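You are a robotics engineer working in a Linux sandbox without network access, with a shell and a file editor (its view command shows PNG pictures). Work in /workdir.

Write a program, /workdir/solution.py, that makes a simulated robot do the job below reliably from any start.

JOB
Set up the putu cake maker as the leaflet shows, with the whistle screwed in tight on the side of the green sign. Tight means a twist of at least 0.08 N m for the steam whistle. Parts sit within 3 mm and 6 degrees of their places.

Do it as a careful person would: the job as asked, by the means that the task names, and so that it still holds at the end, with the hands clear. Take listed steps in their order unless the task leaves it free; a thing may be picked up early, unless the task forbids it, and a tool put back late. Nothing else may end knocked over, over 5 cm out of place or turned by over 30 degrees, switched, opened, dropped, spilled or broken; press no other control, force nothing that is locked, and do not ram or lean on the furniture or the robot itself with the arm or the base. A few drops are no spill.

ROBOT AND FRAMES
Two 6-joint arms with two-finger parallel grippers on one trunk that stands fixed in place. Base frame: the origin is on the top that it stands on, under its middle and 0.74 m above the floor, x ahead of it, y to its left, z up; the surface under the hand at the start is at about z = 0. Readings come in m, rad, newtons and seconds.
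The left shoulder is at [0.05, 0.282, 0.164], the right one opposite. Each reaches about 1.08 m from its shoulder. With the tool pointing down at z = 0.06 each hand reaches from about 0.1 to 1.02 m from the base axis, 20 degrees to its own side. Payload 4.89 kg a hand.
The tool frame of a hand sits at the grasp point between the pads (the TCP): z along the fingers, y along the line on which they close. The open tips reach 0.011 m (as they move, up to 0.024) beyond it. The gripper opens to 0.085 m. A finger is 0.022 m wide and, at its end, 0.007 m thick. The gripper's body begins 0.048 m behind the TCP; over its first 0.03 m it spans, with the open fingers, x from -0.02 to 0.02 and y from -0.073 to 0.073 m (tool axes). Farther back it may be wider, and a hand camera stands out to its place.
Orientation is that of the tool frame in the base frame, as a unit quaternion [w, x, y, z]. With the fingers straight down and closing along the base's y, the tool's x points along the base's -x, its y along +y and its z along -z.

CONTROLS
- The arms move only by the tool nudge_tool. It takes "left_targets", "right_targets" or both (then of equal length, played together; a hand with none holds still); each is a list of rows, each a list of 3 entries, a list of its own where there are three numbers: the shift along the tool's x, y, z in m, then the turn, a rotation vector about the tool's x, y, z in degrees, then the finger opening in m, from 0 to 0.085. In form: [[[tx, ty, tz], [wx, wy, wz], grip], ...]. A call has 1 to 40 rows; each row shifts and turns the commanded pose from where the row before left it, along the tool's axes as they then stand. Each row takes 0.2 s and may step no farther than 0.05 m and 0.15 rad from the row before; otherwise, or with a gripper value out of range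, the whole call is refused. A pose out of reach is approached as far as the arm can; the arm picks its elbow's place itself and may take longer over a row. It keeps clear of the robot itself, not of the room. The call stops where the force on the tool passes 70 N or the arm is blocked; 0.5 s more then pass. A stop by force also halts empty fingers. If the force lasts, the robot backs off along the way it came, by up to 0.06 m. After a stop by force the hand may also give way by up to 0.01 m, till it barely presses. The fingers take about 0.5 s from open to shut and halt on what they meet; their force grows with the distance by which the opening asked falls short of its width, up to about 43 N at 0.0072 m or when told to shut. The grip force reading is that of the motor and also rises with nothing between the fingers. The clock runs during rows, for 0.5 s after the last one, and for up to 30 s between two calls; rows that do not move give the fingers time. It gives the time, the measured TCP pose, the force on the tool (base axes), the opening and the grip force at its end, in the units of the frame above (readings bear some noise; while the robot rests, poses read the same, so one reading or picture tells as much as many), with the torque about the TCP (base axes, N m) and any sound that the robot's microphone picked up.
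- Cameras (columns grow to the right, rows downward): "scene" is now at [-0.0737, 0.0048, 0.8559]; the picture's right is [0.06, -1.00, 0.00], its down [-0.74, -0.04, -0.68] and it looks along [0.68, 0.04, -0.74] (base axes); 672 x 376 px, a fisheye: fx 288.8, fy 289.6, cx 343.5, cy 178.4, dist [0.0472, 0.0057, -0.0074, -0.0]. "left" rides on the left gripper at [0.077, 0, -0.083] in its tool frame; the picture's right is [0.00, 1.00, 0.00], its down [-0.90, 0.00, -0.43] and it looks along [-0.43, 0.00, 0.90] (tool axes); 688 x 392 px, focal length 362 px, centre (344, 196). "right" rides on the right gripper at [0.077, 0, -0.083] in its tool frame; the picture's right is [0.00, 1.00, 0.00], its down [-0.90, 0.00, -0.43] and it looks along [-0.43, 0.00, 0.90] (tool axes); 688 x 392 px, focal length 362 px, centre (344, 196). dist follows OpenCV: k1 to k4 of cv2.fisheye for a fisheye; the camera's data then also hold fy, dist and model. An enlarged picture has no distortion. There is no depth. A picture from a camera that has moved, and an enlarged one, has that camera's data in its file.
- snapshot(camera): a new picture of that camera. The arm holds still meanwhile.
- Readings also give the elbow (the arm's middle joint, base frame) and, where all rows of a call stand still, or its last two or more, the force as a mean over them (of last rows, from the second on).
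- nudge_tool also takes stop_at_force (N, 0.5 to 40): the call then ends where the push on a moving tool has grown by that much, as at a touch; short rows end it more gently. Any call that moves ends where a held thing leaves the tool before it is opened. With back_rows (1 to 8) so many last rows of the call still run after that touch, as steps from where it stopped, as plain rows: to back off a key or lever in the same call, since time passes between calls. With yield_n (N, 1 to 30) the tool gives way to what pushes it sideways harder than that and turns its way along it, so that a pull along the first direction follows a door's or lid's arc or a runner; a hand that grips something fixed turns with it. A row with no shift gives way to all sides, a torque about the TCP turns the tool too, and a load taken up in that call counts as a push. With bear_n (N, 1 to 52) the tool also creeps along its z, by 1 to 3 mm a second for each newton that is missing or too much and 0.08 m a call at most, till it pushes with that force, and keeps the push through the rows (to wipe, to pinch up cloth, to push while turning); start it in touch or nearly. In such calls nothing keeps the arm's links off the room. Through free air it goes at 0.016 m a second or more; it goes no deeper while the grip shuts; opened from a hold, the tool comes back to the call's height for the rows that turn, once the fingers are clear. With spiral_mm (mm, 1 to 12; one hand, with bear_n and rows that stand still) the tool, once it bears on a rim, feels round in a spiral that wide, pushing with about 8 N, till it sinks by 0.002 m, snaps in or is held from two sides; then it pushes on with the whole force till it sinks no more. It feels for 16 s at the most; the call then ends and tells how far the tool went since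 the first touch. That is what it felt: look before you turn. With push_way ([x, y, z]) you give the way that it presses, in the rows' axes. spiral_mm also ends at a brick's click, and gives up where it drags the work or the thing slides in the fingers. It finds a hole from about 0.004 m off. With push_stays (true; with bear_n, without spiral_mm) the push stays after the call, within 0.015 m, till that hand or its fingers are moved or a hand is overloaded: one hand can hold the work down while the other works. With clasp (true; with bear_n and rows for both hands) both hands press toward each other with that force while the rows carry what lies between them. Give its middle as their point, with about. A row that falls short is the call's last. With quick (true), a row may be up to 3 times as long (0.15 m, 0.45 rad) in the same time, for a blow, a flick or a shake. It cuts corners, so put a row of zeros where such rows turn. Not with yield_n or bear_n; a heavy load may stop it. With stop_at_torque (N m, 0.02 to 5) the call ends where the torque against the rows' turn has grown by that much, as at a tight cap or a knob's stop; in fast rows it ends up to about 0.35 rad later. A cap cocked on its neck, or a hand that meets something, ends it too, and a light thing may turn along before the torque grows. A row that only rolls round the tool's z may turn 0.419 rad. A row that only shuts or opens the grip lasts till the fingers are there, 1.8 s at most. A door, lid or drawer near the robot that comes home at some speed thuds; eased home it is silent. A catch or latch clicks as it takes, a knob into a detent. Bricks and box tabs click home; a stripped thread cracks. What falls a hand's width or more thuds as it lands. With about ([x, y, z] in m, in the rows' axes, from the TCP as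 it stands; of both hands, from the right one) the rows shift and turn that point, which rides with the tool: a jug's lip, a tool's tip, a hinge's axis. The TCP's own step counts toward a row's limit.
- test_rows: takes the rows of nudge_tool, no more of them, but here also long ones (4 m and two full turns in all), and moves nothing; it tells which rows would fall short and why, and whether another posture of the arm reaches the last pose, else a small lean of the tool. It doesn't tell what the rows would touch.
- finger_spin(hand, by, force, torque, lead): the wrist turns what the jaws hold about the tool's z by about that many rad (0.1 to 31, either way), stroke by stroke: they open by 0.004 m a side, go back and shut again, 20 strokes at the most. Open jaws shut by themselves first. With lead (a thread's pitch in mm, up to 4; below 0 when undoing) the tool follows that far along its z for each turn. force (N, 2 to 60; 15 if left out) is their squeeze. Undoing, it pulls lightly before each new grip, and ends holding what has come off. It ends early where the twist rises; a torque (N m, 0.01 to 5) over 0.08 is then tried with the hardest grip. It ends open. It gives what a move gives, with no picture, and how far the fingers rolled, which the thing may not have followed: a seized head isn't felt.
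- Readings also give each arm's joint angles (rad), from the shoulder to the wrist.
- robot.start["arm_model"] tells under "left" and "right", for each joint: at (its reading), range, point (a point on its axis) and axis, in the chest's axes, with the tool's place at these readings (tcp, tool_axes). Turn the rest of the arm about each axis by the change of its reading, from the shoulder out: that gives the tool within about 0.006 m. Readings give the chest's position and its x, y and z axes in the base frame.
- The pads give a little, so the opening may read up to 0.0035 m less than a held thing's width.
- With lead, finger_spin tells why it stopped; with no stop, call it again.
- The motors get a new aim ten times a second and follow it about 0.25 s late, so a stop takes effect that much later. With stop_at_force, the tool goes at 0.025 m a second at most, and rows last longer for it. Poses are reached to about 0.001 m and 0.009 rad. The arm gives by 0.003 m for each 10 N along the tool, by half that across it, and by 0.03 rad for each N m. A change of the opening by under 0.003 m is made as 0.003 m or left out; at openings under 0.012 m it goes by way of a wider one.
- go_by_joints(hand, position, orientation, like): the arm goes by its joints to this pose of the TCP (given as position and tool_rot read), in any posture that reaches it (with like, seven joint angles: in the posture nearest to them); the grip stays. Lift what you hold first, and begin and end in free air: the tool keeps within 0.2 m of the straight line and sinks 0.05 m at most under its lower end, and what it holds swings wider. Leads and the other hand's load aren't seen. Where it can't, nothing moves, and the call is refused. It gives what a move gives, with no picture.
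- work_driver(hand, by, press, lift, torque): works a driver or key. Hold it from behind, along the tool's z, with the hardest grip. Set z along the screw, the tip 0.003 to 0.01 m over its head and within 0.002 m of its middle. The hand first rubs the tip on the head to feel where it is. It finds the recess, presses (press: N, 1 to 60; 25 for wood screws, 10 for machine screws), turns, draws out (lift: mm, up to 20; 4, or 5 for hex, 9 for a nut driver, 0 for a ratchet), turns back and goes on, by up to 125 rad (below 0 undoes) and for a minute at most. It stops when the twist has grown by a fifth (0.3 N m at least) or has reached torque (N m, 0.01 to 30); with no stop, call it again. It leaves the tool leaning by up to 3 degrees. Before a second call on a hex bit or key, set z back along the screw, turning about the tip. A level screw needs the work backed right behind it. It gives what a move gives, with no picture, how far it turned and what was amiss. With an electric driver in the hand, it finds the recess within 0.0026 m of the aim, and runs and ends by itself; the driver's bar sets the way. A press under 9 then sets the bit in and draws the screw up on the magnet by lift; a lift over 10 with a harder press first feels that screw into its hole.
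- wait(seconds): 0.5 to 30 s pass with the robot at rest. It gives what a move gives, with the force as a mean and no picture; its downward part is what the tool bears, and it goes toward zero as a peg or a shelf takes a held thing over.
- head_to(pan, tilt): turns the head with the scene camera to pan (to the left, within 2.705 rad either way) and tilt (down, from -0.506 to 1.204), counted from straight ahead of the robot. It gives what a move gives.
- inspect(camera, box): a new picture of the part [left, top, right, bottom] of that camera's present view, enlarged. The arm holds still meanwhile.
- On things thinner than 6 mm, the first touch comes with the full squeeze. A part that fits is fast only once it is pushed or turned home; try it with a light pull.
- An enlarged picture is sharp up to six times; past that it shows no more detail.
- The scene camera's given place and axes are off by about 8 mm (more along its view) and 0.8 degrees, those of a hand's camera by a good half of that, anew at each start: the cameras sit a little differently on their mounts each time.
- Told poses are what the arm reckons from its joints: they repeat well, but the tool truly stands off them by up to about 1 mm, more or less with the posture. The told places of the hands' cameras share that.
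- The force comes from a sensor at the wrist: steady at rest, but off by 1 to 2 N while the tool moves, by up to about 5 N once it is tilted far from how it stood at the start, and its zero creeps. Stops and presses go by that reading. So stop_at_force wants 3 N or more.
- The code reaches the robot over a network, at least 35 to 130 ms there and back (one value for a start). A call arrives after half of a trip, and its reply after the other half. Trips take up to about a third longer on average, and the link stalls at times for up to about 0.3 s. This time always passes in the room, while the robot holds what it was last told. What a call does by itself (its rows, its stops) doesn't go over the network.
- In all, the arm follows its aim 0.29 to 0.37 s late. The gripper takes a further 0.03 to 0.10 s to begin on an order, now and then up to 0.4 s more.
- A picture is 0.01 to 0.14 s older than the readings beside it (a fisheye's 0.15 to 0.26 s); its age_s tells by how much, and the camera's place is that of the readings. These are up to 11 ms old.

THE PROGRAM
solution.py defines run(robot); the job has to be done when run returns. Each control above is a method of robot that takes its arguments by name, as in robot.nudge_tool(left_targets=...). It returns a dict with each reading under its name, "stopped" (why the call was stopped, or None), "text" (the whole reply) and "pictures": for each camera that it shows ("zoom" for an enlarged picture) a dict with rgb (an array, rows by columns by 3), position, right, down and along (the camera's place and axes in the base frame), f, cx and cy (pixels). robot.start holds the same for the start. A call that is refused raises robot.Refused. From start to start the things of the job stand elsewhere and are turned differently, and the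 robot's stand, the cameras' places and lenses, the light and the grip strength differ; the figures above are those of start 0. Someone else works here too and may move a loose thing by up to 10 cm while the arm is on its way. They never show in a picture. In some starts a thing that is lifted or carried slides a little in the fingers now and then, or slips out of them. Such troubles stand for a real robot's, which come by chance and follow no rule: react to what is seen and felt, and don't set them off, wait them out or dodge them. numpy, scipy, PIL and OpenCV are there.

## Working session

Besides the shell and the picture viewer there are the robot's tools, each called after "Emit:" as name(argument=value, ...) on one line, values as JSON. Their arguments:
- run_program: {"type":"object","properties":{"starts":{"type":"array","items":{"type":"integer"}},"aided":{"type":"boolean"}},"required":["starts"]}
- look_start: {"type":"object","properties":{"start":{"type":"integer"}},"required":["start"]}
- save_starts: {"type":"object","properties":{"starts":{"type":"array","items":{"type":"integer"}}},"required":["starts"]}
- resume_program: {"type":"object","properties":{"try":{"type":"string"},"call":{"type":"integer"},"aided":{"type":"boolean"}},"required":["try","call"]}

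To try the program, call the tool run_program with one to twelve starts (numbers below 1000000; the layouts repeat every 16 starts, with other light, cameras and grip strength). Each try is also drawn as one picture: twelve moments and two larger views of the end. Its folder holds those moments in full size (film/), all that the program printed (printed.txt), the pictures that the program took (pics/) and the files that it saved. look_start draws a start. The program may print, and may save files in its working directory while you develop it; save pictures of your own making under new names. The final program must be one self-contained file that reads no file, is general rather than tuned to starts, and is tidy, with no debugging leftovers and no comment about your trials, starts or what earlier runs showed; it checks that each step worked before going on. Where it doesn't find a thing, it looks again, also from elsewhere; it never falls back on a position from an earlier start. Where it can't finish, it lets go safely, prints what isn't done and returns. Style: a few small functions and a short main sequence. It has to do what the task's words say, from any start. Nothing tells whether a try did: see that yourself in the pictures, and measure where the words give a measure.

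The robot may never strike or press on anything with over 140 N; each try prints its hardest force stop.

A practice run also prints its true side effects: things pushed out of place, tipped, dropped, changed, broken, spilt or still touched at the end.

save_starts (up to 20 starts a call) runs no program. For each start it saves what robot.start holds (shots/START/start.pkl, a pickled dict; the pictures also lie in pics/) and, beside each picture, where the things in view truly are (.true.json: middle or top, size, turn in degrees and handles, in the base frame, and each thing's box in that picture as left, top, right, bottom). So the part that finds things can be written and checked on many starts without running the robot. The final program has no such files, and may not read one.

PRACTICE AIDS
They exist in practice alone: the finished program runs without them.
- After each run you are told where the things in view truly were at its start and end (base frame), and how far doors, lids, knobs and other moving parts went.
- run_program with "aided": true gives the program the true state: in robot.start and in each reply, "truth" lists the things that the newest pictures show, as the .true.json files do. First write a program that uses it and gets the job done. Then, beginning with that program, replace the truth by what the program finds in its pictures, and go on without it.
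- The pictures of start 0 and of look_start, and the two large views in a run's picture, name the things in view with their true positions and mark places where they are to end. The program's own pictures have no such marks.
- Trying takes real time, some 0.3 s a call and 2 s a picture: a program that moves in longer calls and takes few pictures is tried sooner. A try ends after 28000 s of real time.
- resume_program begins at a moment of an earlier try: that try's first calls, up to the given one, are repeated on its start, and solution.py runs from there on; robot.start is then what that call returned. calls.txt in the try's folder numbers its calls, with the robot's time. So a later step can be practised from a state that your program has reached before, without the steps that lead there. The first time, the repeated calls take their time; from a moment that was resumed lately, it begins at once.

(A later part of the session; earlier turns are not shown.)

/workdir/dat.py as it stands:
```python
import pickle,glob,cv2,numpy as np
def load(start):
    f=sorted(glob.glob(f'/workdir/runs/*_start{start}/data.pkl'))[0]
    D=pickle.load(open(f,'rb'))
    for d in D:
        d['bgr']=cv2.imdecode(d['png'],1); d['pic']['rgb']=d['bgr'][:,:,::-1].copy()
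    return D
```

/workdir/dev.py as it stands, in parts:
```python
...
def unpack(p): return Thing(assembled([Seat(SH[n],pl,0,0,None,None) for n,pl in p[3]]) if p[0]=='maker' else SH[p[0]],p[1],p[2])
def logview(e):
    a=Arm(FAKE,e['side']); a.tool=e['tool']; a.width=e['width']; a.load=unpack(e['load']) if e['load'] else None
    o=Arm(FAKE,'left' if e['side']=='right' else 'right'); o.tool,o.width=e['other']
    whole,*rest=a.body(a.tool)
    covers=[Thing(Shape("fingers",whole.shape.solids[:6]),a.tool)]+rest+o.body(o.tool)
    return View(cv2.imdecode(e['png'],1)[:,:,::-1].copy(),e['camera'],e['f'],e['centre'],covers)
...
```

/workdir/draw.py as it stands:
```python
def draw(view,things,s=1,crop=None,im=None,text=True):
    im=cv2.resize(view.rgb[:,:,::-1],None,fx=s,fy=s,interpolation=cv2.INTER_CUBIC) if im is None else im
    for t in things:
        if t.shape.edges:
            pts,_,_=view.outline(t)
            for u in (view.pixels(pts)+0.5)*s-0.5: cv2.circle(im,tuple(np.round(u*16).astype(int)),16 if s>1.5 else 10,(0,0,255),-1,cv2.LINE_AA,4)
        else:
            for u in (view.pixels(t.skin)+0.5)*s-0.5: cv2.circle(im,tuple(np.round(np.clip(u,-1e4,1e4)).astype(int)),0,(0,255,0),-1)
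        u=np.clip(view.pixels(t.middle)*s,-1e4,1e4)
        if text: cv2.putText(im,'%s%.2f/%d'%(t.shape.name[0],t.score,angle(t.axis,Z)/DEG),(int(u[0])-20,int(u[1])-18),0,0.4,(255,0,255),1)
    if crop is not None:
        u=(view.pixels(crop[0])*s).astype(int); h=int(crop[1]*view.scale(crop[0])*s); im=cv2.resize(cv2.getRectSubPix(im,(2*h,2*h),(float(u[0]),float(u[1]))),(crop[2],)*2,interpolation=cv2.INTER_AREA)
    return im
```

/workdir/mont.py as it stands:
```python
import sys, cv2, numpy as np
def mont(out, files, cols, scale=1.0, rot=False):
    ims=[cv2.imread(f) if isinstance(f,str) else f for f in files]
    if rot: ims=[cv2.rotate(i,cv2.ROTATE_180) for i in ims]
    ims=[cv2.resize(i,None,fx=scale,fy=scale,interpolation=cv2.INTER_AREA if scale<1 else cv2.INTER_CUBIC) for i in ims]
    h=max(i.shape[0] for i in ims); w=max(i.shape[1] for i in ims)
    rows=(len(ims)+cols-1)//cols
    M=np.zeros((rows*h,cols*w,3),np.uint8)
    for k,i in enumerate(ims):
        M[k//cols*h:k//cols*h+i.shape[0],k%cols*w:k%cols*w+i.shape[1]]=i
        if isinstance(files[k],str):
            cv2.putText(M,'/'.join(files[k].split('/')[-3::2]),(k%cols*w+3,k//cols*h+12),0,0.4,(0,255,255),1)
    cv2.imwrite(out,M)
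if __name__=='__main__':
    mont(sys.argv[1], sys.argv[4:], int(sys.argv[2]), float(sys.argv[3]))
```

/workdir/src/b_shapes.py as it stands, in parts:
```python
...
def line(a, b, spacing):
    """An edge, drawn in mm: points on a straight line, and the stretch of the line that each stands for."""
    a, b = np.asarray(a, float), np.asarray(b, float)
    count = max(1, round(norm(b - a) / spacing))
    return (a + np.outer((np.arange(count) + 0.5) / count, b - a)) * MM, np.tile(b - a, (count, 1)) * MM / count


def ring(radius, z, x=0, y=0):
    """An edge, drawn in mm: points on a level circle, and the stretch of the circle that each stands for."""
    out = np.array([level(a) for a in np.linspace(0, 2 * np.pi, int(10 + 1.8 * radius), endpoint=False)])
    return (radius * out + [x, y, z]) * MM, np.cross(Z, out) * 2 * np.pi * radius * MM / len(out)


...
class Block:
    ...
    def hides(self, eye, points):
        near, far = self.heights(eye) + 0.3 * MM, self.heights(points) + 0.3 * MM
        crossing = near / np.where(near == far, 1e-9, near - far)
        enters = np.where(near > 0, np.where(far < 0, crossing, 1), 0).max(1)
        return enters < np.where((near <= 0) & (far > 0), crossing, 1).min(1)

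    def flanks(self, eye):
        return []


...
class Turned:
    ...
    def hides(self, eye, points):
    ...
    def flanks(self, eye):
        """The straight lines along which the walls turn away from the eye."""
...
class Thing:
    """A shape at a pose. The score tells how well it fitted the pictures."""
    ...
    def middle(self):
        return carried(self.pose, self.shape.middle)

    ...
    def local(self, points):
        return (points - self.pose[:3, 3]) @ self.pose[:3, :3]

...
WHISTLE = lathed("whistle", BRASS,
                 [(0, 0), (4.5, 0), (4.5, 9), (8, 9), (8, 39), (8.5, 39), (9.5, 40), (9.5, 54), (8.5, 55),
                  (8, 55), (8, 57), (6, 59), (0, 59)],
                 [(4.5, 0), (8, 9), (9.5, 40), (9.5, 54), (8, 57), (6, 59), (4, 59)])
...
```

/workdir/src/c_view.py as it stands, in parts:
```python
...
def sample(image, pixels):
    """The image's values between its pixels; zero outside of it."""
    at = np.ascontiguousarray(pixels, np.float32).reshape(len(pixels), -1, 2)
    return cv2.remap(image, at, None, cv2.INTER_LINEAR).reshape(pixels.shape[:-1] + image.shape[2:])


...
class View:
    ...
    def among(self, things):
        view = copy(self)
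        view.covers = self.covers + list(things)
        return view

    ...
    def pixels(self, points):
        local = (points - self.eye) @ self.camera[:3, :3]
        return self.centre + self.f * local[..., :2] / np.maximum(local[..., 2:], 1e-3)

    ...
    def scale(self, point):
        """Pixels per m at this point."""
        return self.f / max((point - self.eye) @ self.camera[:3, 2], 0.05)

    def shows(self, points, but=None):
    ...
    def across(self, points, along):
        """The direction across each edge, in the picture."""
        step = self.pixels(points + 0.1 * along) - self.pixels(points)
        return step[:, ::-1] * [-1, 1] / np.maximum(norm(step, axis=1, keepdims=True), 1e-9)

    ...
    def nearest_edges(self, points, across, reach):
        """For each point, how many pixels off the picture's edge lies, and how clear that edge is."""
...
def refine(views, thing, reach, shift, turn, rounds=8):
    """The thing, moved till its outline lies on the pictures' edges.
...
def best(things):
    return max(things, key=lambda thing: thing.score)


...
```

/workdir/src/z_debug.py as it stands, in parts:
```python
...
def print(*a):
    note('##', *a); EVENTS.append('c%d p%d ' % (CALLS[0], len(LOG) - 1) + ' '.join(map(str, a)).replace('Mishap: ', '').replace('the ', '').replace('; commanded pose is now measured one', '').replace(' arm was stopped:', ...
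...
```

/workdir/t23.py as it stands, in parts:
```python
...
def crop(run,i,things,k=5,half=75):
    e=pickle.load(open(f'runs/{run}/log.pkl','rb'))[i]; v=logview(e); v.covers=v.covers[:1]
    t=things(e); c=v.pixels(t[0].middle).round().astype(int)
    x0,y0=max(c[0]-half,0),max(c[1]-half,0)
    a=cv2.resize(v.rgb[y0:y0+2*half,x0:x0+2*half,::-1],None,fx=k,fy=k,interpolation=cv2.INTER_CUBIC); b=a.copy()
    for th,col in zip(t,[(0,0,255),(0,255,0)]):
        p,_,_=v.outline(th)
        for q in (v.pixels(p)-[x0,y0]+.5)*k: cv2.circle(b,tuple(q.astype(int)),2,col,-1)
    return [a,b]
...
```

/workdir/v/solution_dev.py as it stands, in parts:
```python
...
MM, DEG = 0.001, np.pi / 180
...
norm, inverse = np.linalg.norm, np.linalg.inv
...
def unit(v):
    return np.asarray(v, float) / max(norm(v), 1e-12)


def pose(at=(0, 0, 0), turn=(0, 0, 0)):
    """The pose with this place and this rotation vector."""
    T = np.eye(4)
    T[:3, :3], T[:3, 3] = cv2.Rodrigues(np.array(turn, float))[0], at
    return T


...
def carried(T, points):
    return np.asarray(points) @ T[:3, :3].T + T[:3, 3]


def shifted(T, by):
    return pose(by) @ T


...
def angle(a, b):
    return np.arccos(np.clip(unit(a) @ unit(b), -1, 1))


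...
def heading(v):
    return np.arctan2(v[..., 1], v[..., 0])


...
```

View /workdir/v/a.png

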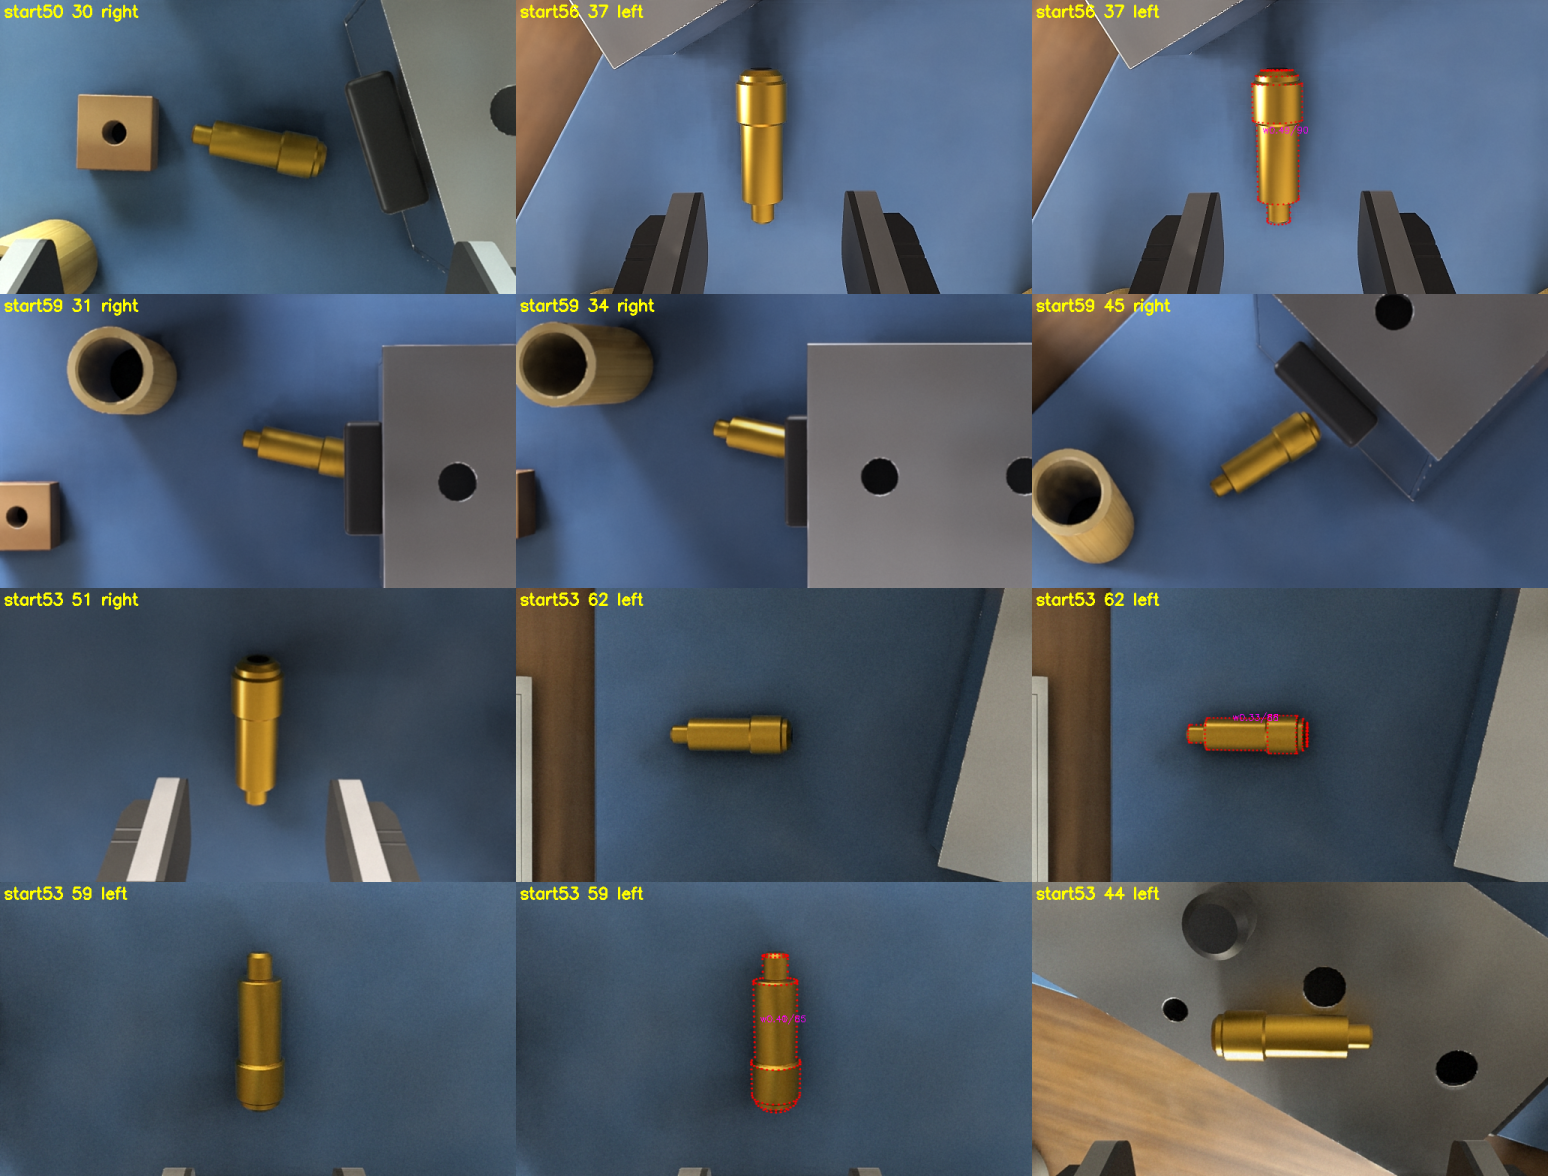

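```bash
cd /workdir && cat > t37.py <<'E'
from dev import *
ims=[]
for run,p in (('031_start56',37),('031_start53',44),('031_start53',59),('031_start50',30)):
    e=pickle.load(open(f'runs/{run}/log.pkl','rb'))[p]; v=logview(e); w=unpack(e['fits'][-1])
    u=[t for t in e['truth'] if 'whistle' in t['name']][0]
    ray=(v.eye-w.middle)/(v.eye-w.middle)[2]; T=shifted(w.pose,(u['centre'][2]-0.0005-w.middle[2])*ray)
    ax=T[:3,2]; side=unit(np.cross(ax,ray)); zs=np.arange(-4,66,0.05)*MM; rs=np.arange(-13,13,0.05)*MM
    P=T[:3,3]+zs[None,:,None]*ax+rs[:,None,None]*side
    im=np.ascontiguousarray(sample(v.rgb,v.pixels(P.reshape(-1,3)).reshape(len(rs),len(zs),2))[:,:,::-1])
    im=cv2.convertScaleAbs(im,alpha=1.3)
    sec=np.array([w[0] for w in WHISTLE.solids[0].walls])
    for s in (1,-1): cv2.polylines(im,[np.int32(np.c_[(sec[:,1]+4)*20,(13+s*sec[:,0])*20])],False,(0,0,255),1)
    for z in range(0,66,5): cv2.putText(im,str(z),((z+4)*20,20),0,.5,(255,255,255),1); cv2.line(im,((z+4)*20,22),((z+4)*20,40),(255,255,255),1)
    cv2.putText(im,'%s %d view angle %.0f dist %.0f'%(run,p,angle(ray,ax)/DEG,norm(v.eye-w.middle)*1e3),(10,500),0,.7,(0,255,255),2)
    ims.append(im)
cv2.imwrite('v/a.png',cv2.resize(np.vstack(ims),None,fx=.8,fy=.8,interpolation=cv2.INTER_AREA))
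E
OMP_NUM_THREADS=1 python3 t37.py
```

```text
(no output)
```

View /workdir/v/a.png

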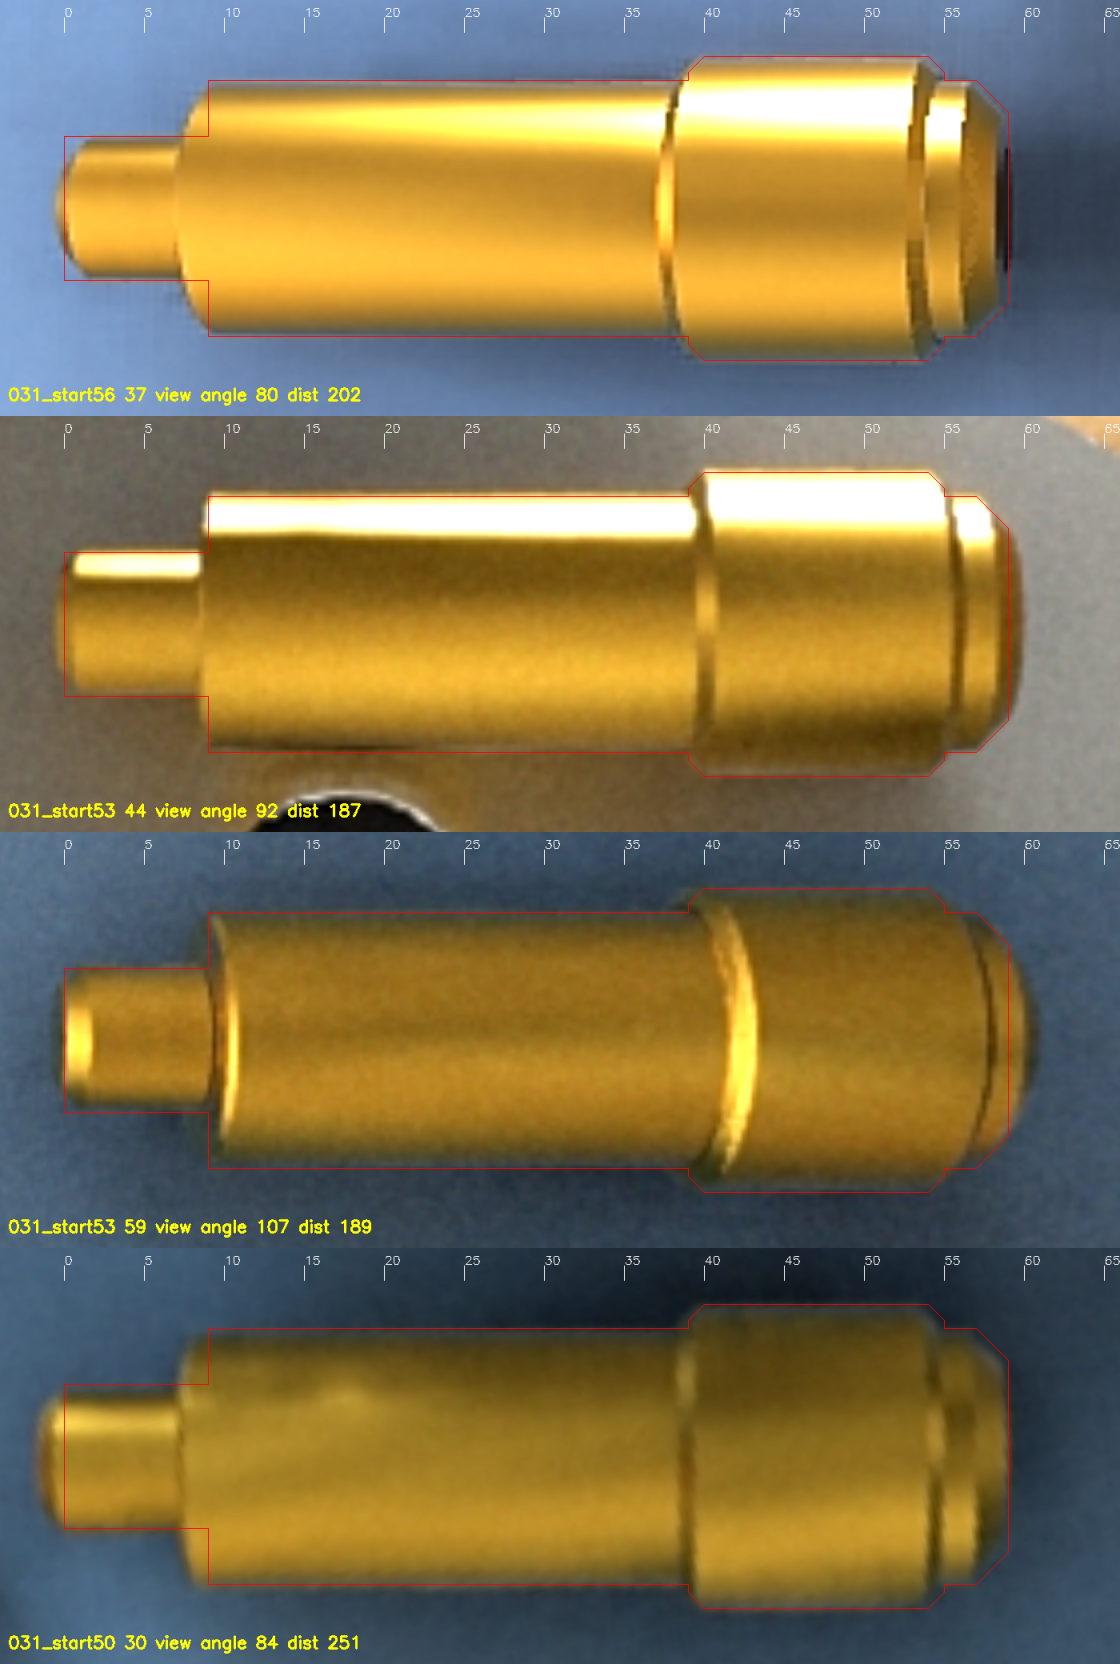

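```bash
cd /workdir && cat > t38.py <<'E'
# dataset of whistle views with good poses
from dev import *
D=[]
for f in sorted(glob.glob('runs/028_*')+glob.glob('runs/03[01]_*')):
    L=pickle.load(open(f+'/log.pkl','rb')); lying=[]
    for p,e in enumerate(L):
        u=[t for t in e['truth'] or [] if 'whistle' in t['name']]
        if not u: continue
        u=u[0]; c=np.array(u['centre'])
        fits=[unpack(q) for q in e['fits'] if q[0]=='whistle']; fits=[w for w in fits if norm((w.middle-c)[:2])<7*MM and w.score>.22 and abs(angle(w.axis,Z)/DEG-u['tilt'])<9]
        if u['tilt']>45 and not e['load']:
            lying.append((p,e,c,fits))
        elif fits: D.append(('held' if e['load'] else 'standing',f[5:],p,e,fits[-1].pose))
    for p,e,c,_ in lying:
        same=[w for _,_,c2,fs in lying if norm(c2-c)<1.5*MM for w in fs]
        if not same or e['about'] is None or norm((e['about']-c)[:2])>0.045: continue
        w=best(same); T=pose(c-0.6*MM*Z,heading(w.axis)*Z)@pose(turn=87*DEG*Y)@pose(-WHISTLE.middle)
        D.append(('lying',f[5:],p,e,T))
pickle.dump(D,open('wh.pkl','wb'))
import collections; print(collections.Counter(d[0] for d in D))
cands=[(3.5,0),(4.5,0),(4.5,1),(4.5,9),(7.5,9),(8,9),(8,9.5),(8,39),(8.5,39),(9.5,40),(9.5,54),(8.5,55),(8,55),(8,57),(6,59),(4,59)]
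R={}
for kind,run,p,e,T in D:
    v=logview(e); v.covers=[c for c in v.covers if c.shape is not WHISTLE]; v=v.among([unpack(t) for t in e['things'] if t[0] not in('whistle',)])
    w=Thing(WHISTLE,T)
    if kind=='lying': w=refine([v],w,2*MM,np.array([3,3,.1])*MM,np.array([.003,.003,.05]))
    width=max(1.0,0.3*MM*v.scale(w.middle)); row=[w.score]
    for r in cands+[None]:
        pts,al=(np.concatenate(c) for c in zip(*WHISTLE.solids[0].flanks(w.local(v.eye)))) if r is None and WHISTLE.solids[0].flanks(w.local(v.eye)) else ring(*(r or (1,0)))
        pts,al=carried(w.pose,pts),al@w.pose[:3,:3].T; ok=~w.hides(v.eye,pts); ok[ok]=v.shows(pts[ok])
        if ok.sum()<2: row.append(np.nan); continue
        off,clear=v.nearest_edges(pts[ok],v.across(pts[ok],al[ok]),width); row.append(np.mean(clear*np.exp(-(off/width)**2/2)))
    R.setdefault(kind,[]).append(row)
for k,r in R.items(): print(k,'score',np.percentile(np.array(r)[:,0],[5,25,50]).round(2),' '.join('%s %.2f'%(c,m) for c,m in zip(cands+['flank'],np.nanmean(np.array(r)[:,1:],0))))
E
OMP_NUM_THREADS=1 timeout 550 python3 t38.py 2>&1 | grep -v Warn
```

```text
  for k,r in R.items(): print(k,'score',np.percentile(np.array(r)[:,0],[5,25,50]).round(2),' '.join('%s %.2f'%(c,m) for c,m in zip(cands+['flank'],np.nanmean(np.array(r)[:,1:],0))))
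Counter({'lying': 119, 'standing': 103, 'held': 22})
standing score [0. 0. 0.] (3.5, 0) nan (4.5, 0) nan (4.5, 1) nan (4.5, 9) nan (7.5, 9) 0.17 (8, 9) 0.51 (8, 9.5) 0.49 (8, 39) nan (8.5, 39) nan (9.5, 40) 0.44 (9.5, 54) 0.69 (8.5, 55) 0.40 (8, 55) 0.43 (8, 57) 0.44 (6, 59) 0.56 (4, 59) 0.85 flank 0.61
held score [0. 0. 0.] (3.5, 0) 0.47 (4.5, 0) 0.58 (4.5, 1) 0.37 (4.5, 9) 0.20 (7.5, 9) 0.16 (8, 9) 0.67 (8, 9.5) 0.63 (8, 39) 0.47 (8.5, 39) 0.39 (9.5, 40) 0.34 (9.5, 54) 0.50 (8.5, 55) 0.41 (8, 55) 0.27 (8, 57) 0.53 (6, 59) 0.59 (4, 59) 0.67 flank 0.58
lying score [0.17 0.25 0.33] (3.5, 0) 0.38 (4.5, 0) 0.17 (4.5, 1) 0.23 (4.5, 9) 0.33 (7.5, 9) 0.35 (8, 9) 0.31 (8, 9.5) 0.26 (8, 39) 0.35 (8.5, 39) 0.27 (9.5, 40) 0.35 (9.5, 54) 0.41 (8.5, 55) 0.33 (8, 55) 0.39 (8, 57) 0.38 (6, 59) 0.49 (4, 59) 0.60 flank 0.50
```

```bash
cd /workdir && awk '/^c(29[7-9]|3[01][0-9]|39[0-9]|40[0-9]|49[0-9]|5[0-9][0-9]) /' runs/031_start60/log.txt | grep -v "raised\|====\|score 0.[01]" | cut -c1-185; echo; grep -E "reached|took|put |TESTDROP" runs/031_start51/log.txt | sed -n 4,26p | cut -c1-140
```

```text
c297 t648 p99    nudge_tool stopped: TESTDROP nozzle [0.0, 0.8, 0.1] [-0.13, 0.0, -0.01]
c297 t648 p99 ## Mishap: the left arm was stopped: TESTDROP nozzle.
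c306 t656 p102 identify [320. 110.  13.] -> nozzle [318.4 112.5  25.6] tilt 60 yaw 134.9 score 0.61 err [-0.6  0.5 -1.4] (true tilt 61)
c308 t656 p104 scanned [260.  67.   0.] mmmmnnnnssss
c311 t672 p105 recheck True nozzle [206.1 324.   31. ] tilt 0 yaw 0.0 score 0.69 moved [ 1.6 -0.8  0.7] 0.7 deg err [ 0.1  0.  -1. ] (true tilt 0)
c314 t676 p105 reached left lean 30 grasp [ 5.3  1.4 43.2] slant 30 w 0.045
c316 t679 p105 took nozzle grip 44.6 -> 44.6
c319 t684 p106 sight maker [200.7 -43.6  75.5] tilt 0 yaw 81.7 score 0.61 moved [-0.1  0.5 -0.2] 0.1 deg err [-0.3  0.3 -1. ] (true tilt 0)
c319 t684 p106 load nozzle [ 185.9 -148.3  144.3] tilt 1 yaw 51.5 score 0.59 slid [-0.4 -0.3 -0.1] 1.0 deg err [ 0.9  0.7 -0.7] (true tilt 0)
c390 t813 p117    nudge_tool stopped: stopped in row 24 (left hand): the held thing left the tool; the commanded pose is now the measured one [-0.7, 0.7, 0.0] [-0.11, -0.1, 0.0]
c390 t813 p117 ## Mishap: the left arm was stopped: stopped in row 24 (left hand): the held thing left the tool; the commanded pose is now the measured one.
c399 t821 p120 identify [316.  16.  13.] -> strainer [312.7  25.8  25.8] tilt 177 yaw -180.0 score 0.62 err [-0.3  0.8  2.8] (true tilt 180)
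c404 t821 p125 scanned [345.  20.   0.] mmmmssss
c407 t844 p126 recheck True strainer [390.7 211.5  22.6] tilt 0 yaw -0.0 score 0.69 moved [-0.6  2.2 -2.6] 0.7 deg err [-0.3  0.5 -0.4] (true tilt 0)
c491 t987 p139 reached right lean 0 grasp [ 0.   0.  29.4] slant 0 w 0.027
c493 t990 p139 took strainer grip 26.7 -> 26.7
c496 t994 p140 sight maker [201.8 -44.6  75.9] tilt 0 yaw 81.9 score 0.54 moved [0.3 0.1 0.9] 0.3 deg err [ 0.8  0.3 -0.6] (true tilt 0)
c496 t994 p140 load strainer [207.8  -2.3 159.6] tilt 1 yaw 141.8 score 0.51 slid [-0.3 -0.6 -0. ] 0.7 deg err [0.8 0.7 0.6] (true tilt 1)
c500 t1001 p140    feel went [ 0.2  0.4 -9.1] short of goal [ 0.6  0.9 10.7] [-0.5 -0.1  0.4]
c502 t1004 p140 put strainer  [44.  0. 14.] [0.5 0.8 5.7]
c503 t1004 p141 sight maker [201.7 -45.   75.6] tilt 0 yaw 81.8 score 0.55 moved [ 0.  -0.4 -0.3] 0.1 deg err [ 0.8 -0.1 -0.9] (true tilt 0)
c503 t1004 p141 recheck True strainer [207.5  -1.7 115.3] tilt 1 yaw 141.8 score 0.56 moved [-0.9 -1.3 -5.4] 1.1 deg err [0.5 0.3 0.3] (true tilt 0)
c503 t1004 p141 sits True [-0.6 -0.1  0.5] 1.0 deg
c506 t1020 p142 identify [ 416. -100.   12.] -> strainer [ 419.9 -136.9   24.1] tilt 179 yaw -180.0 score 0.48 err [ 0.9 -0.9  1.1] (true tilt 180)
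c506 t1020 p142 recheck True strainer [ 419.9 -136.9   24.1] tilt 179 yaw -180.0 score 0.48 moved [  4.6 -38.9   5.6] 152.6 deg err [ 0.9 -0.9  1.1] (true tilt 180)
c506 t1020 p142 ## Mishap: there is no way to grip the strainer.
c515 t1030 p145 scanned [ 415. -144.    0.] mmmms
c520 t1051 p146 identify [ 420. -144.   13.] -> strainer [ 419.2 -136.6   22.1] tilt 179 yaw 180.0 score 0.43 err [ 0.2 -0.6 -0.9] (true tilt 180)
c520 t1051 p146 recheck True strainer [ 419.2 -136.7   22.1] tilt 178 yaw -179.9 score 0.44 moved [-0.3 -0.  -2. ] 2.0 deg err [ 0.2 -0.7 -0.9] (true tilt 180)
c523 t1056 p146 reached left lean 58 grasp [ 0.  13.9 -7. ] slant 120 w 0.037
c525 t1060 p146 took strainer grip 37.3 -> 37.3
c525 t1060 p146 put strainer  [106.   0.  14.] None
c525 t1060 p146 put strainer REST [20. 60. 12.] None
c528 t1068 p147 load strainer [393.9 -50.2  66.9] tilt 82 yaw -0.8 score 0.43 slid [-0.4 -0.6  1.4] 7.1 deg err [-0.1 -2.2 -1.1] (true tilt 76)
c528 t1068 p147 put strainer REST [20. 60. 12.] None
c528 t1068 p147 ## Mishap: there is no place for the strainer.
c539 t1083 p150 scanned [394. -64.   0.] mmmm
c539 t1083 p150 put strainer  [106.   0.  14.] None
c539 t1083 p150 put strainer REST [20. 60. 12.] None
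c539 t1083 p150 put strainer REST [20. 60. 12.] None
c539 t1083 p150 ## Mishap: there is no place for the strainer.
c548 t1094 p153 scanned [404. -67.   0.] mmmm
c548 t1094 p153 put strainer  [106.   0.  14.] None
c548 t1094 p153 put strainer REST [20. 60. 12.] None
c548 t1094 p153 put strainer REST [20. 60. 12.] None
c548 t1094 p153 ## Mishap: there is no place for the strainer.
c556 t1107 p155 scanned [415. -71.   0.] mmmm
c556 t1107 p155 put strainer  [106.   0.  14.] None
c556 t1107 p155 put strainer REST [20. 60. 12.] None
c556 t1107 p155 put strainer REST [20. 60. 12.] None
c556 t1107 p155 ## Mishap: there is no place for the strainer.

c86 t133 p32 reached right lean 16 grasp [ 2.6 -0.7 57. ] slant 15 w 0.019
c88 t136 p32 took whistle grip 18.8 -> 18.4
c90 t140 p32    nudge_tool stopped: TESTDROP whistle [0.3, -0.6, -0.9] [0.09, 0.07, 0.0]
c90 t140 p32 put raised the right arm was stopped: TESTDROP whistle
c90 t140 p32 fill raised the right arm was stopped: TESTDROP whistle
c90 t140 p32 ## Mishap: the right arm was stopped: TESTDROP whistle.
c107 t172 p38 reached right lean 3 grasp [-20.4   0.   47. ] slant 90 w 0.019
c109 t175 p38 took whistle grip 18.8 -> 18.8
c109 t175 p38 put whistle  [  0. -40.  -9.] None
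c109 t175 p38 put whistle REST [-100.   80.   12.] None
c111 t179 p38    nudge_tool stopped: TESTDROP whistle [0.0, -0.5, -0.8] [0.06, -0.02, 0.01]
c111 t179 p38 put raised the right arm was stopped: TESTDROP whistle
c111 t179 p38 fill raised the right arm was stopped: TESTDROP whistle
c111 t179 p38 ## Mishap: the right arm was stopped: TESTDROP whistle.
c128 t212 p44 reached right lean 12 grasp [-19.7   0.   52.3] slant 75 w 0.019
c130 t215 p44 took whistle grip 18.8 -> 18.8
c130 t215 p44 put whistle  [  0. -40.  -9.] None
c130 t215 p44 put whistle REST [-100.   80.   12.] None
c132 t219 p44    nudge_tool stopped: TESTDROP whistle [1.7, -0.2, 0.7] [0.01, 0.25, 0.02]
c132 t219 p44 put raised the right arm was stopped: TESTDROP whistle
c132 t219 p44 fill raised the right arm was stopped: TESTDROP whistle
c132 t219 p44 ## Mishap: the right arm was stopped: TESTDROP whistle.
c154 t265 p53 reached right lean 11 grasp [-19.7   0.   52.3] slant 75 w 0.019
```

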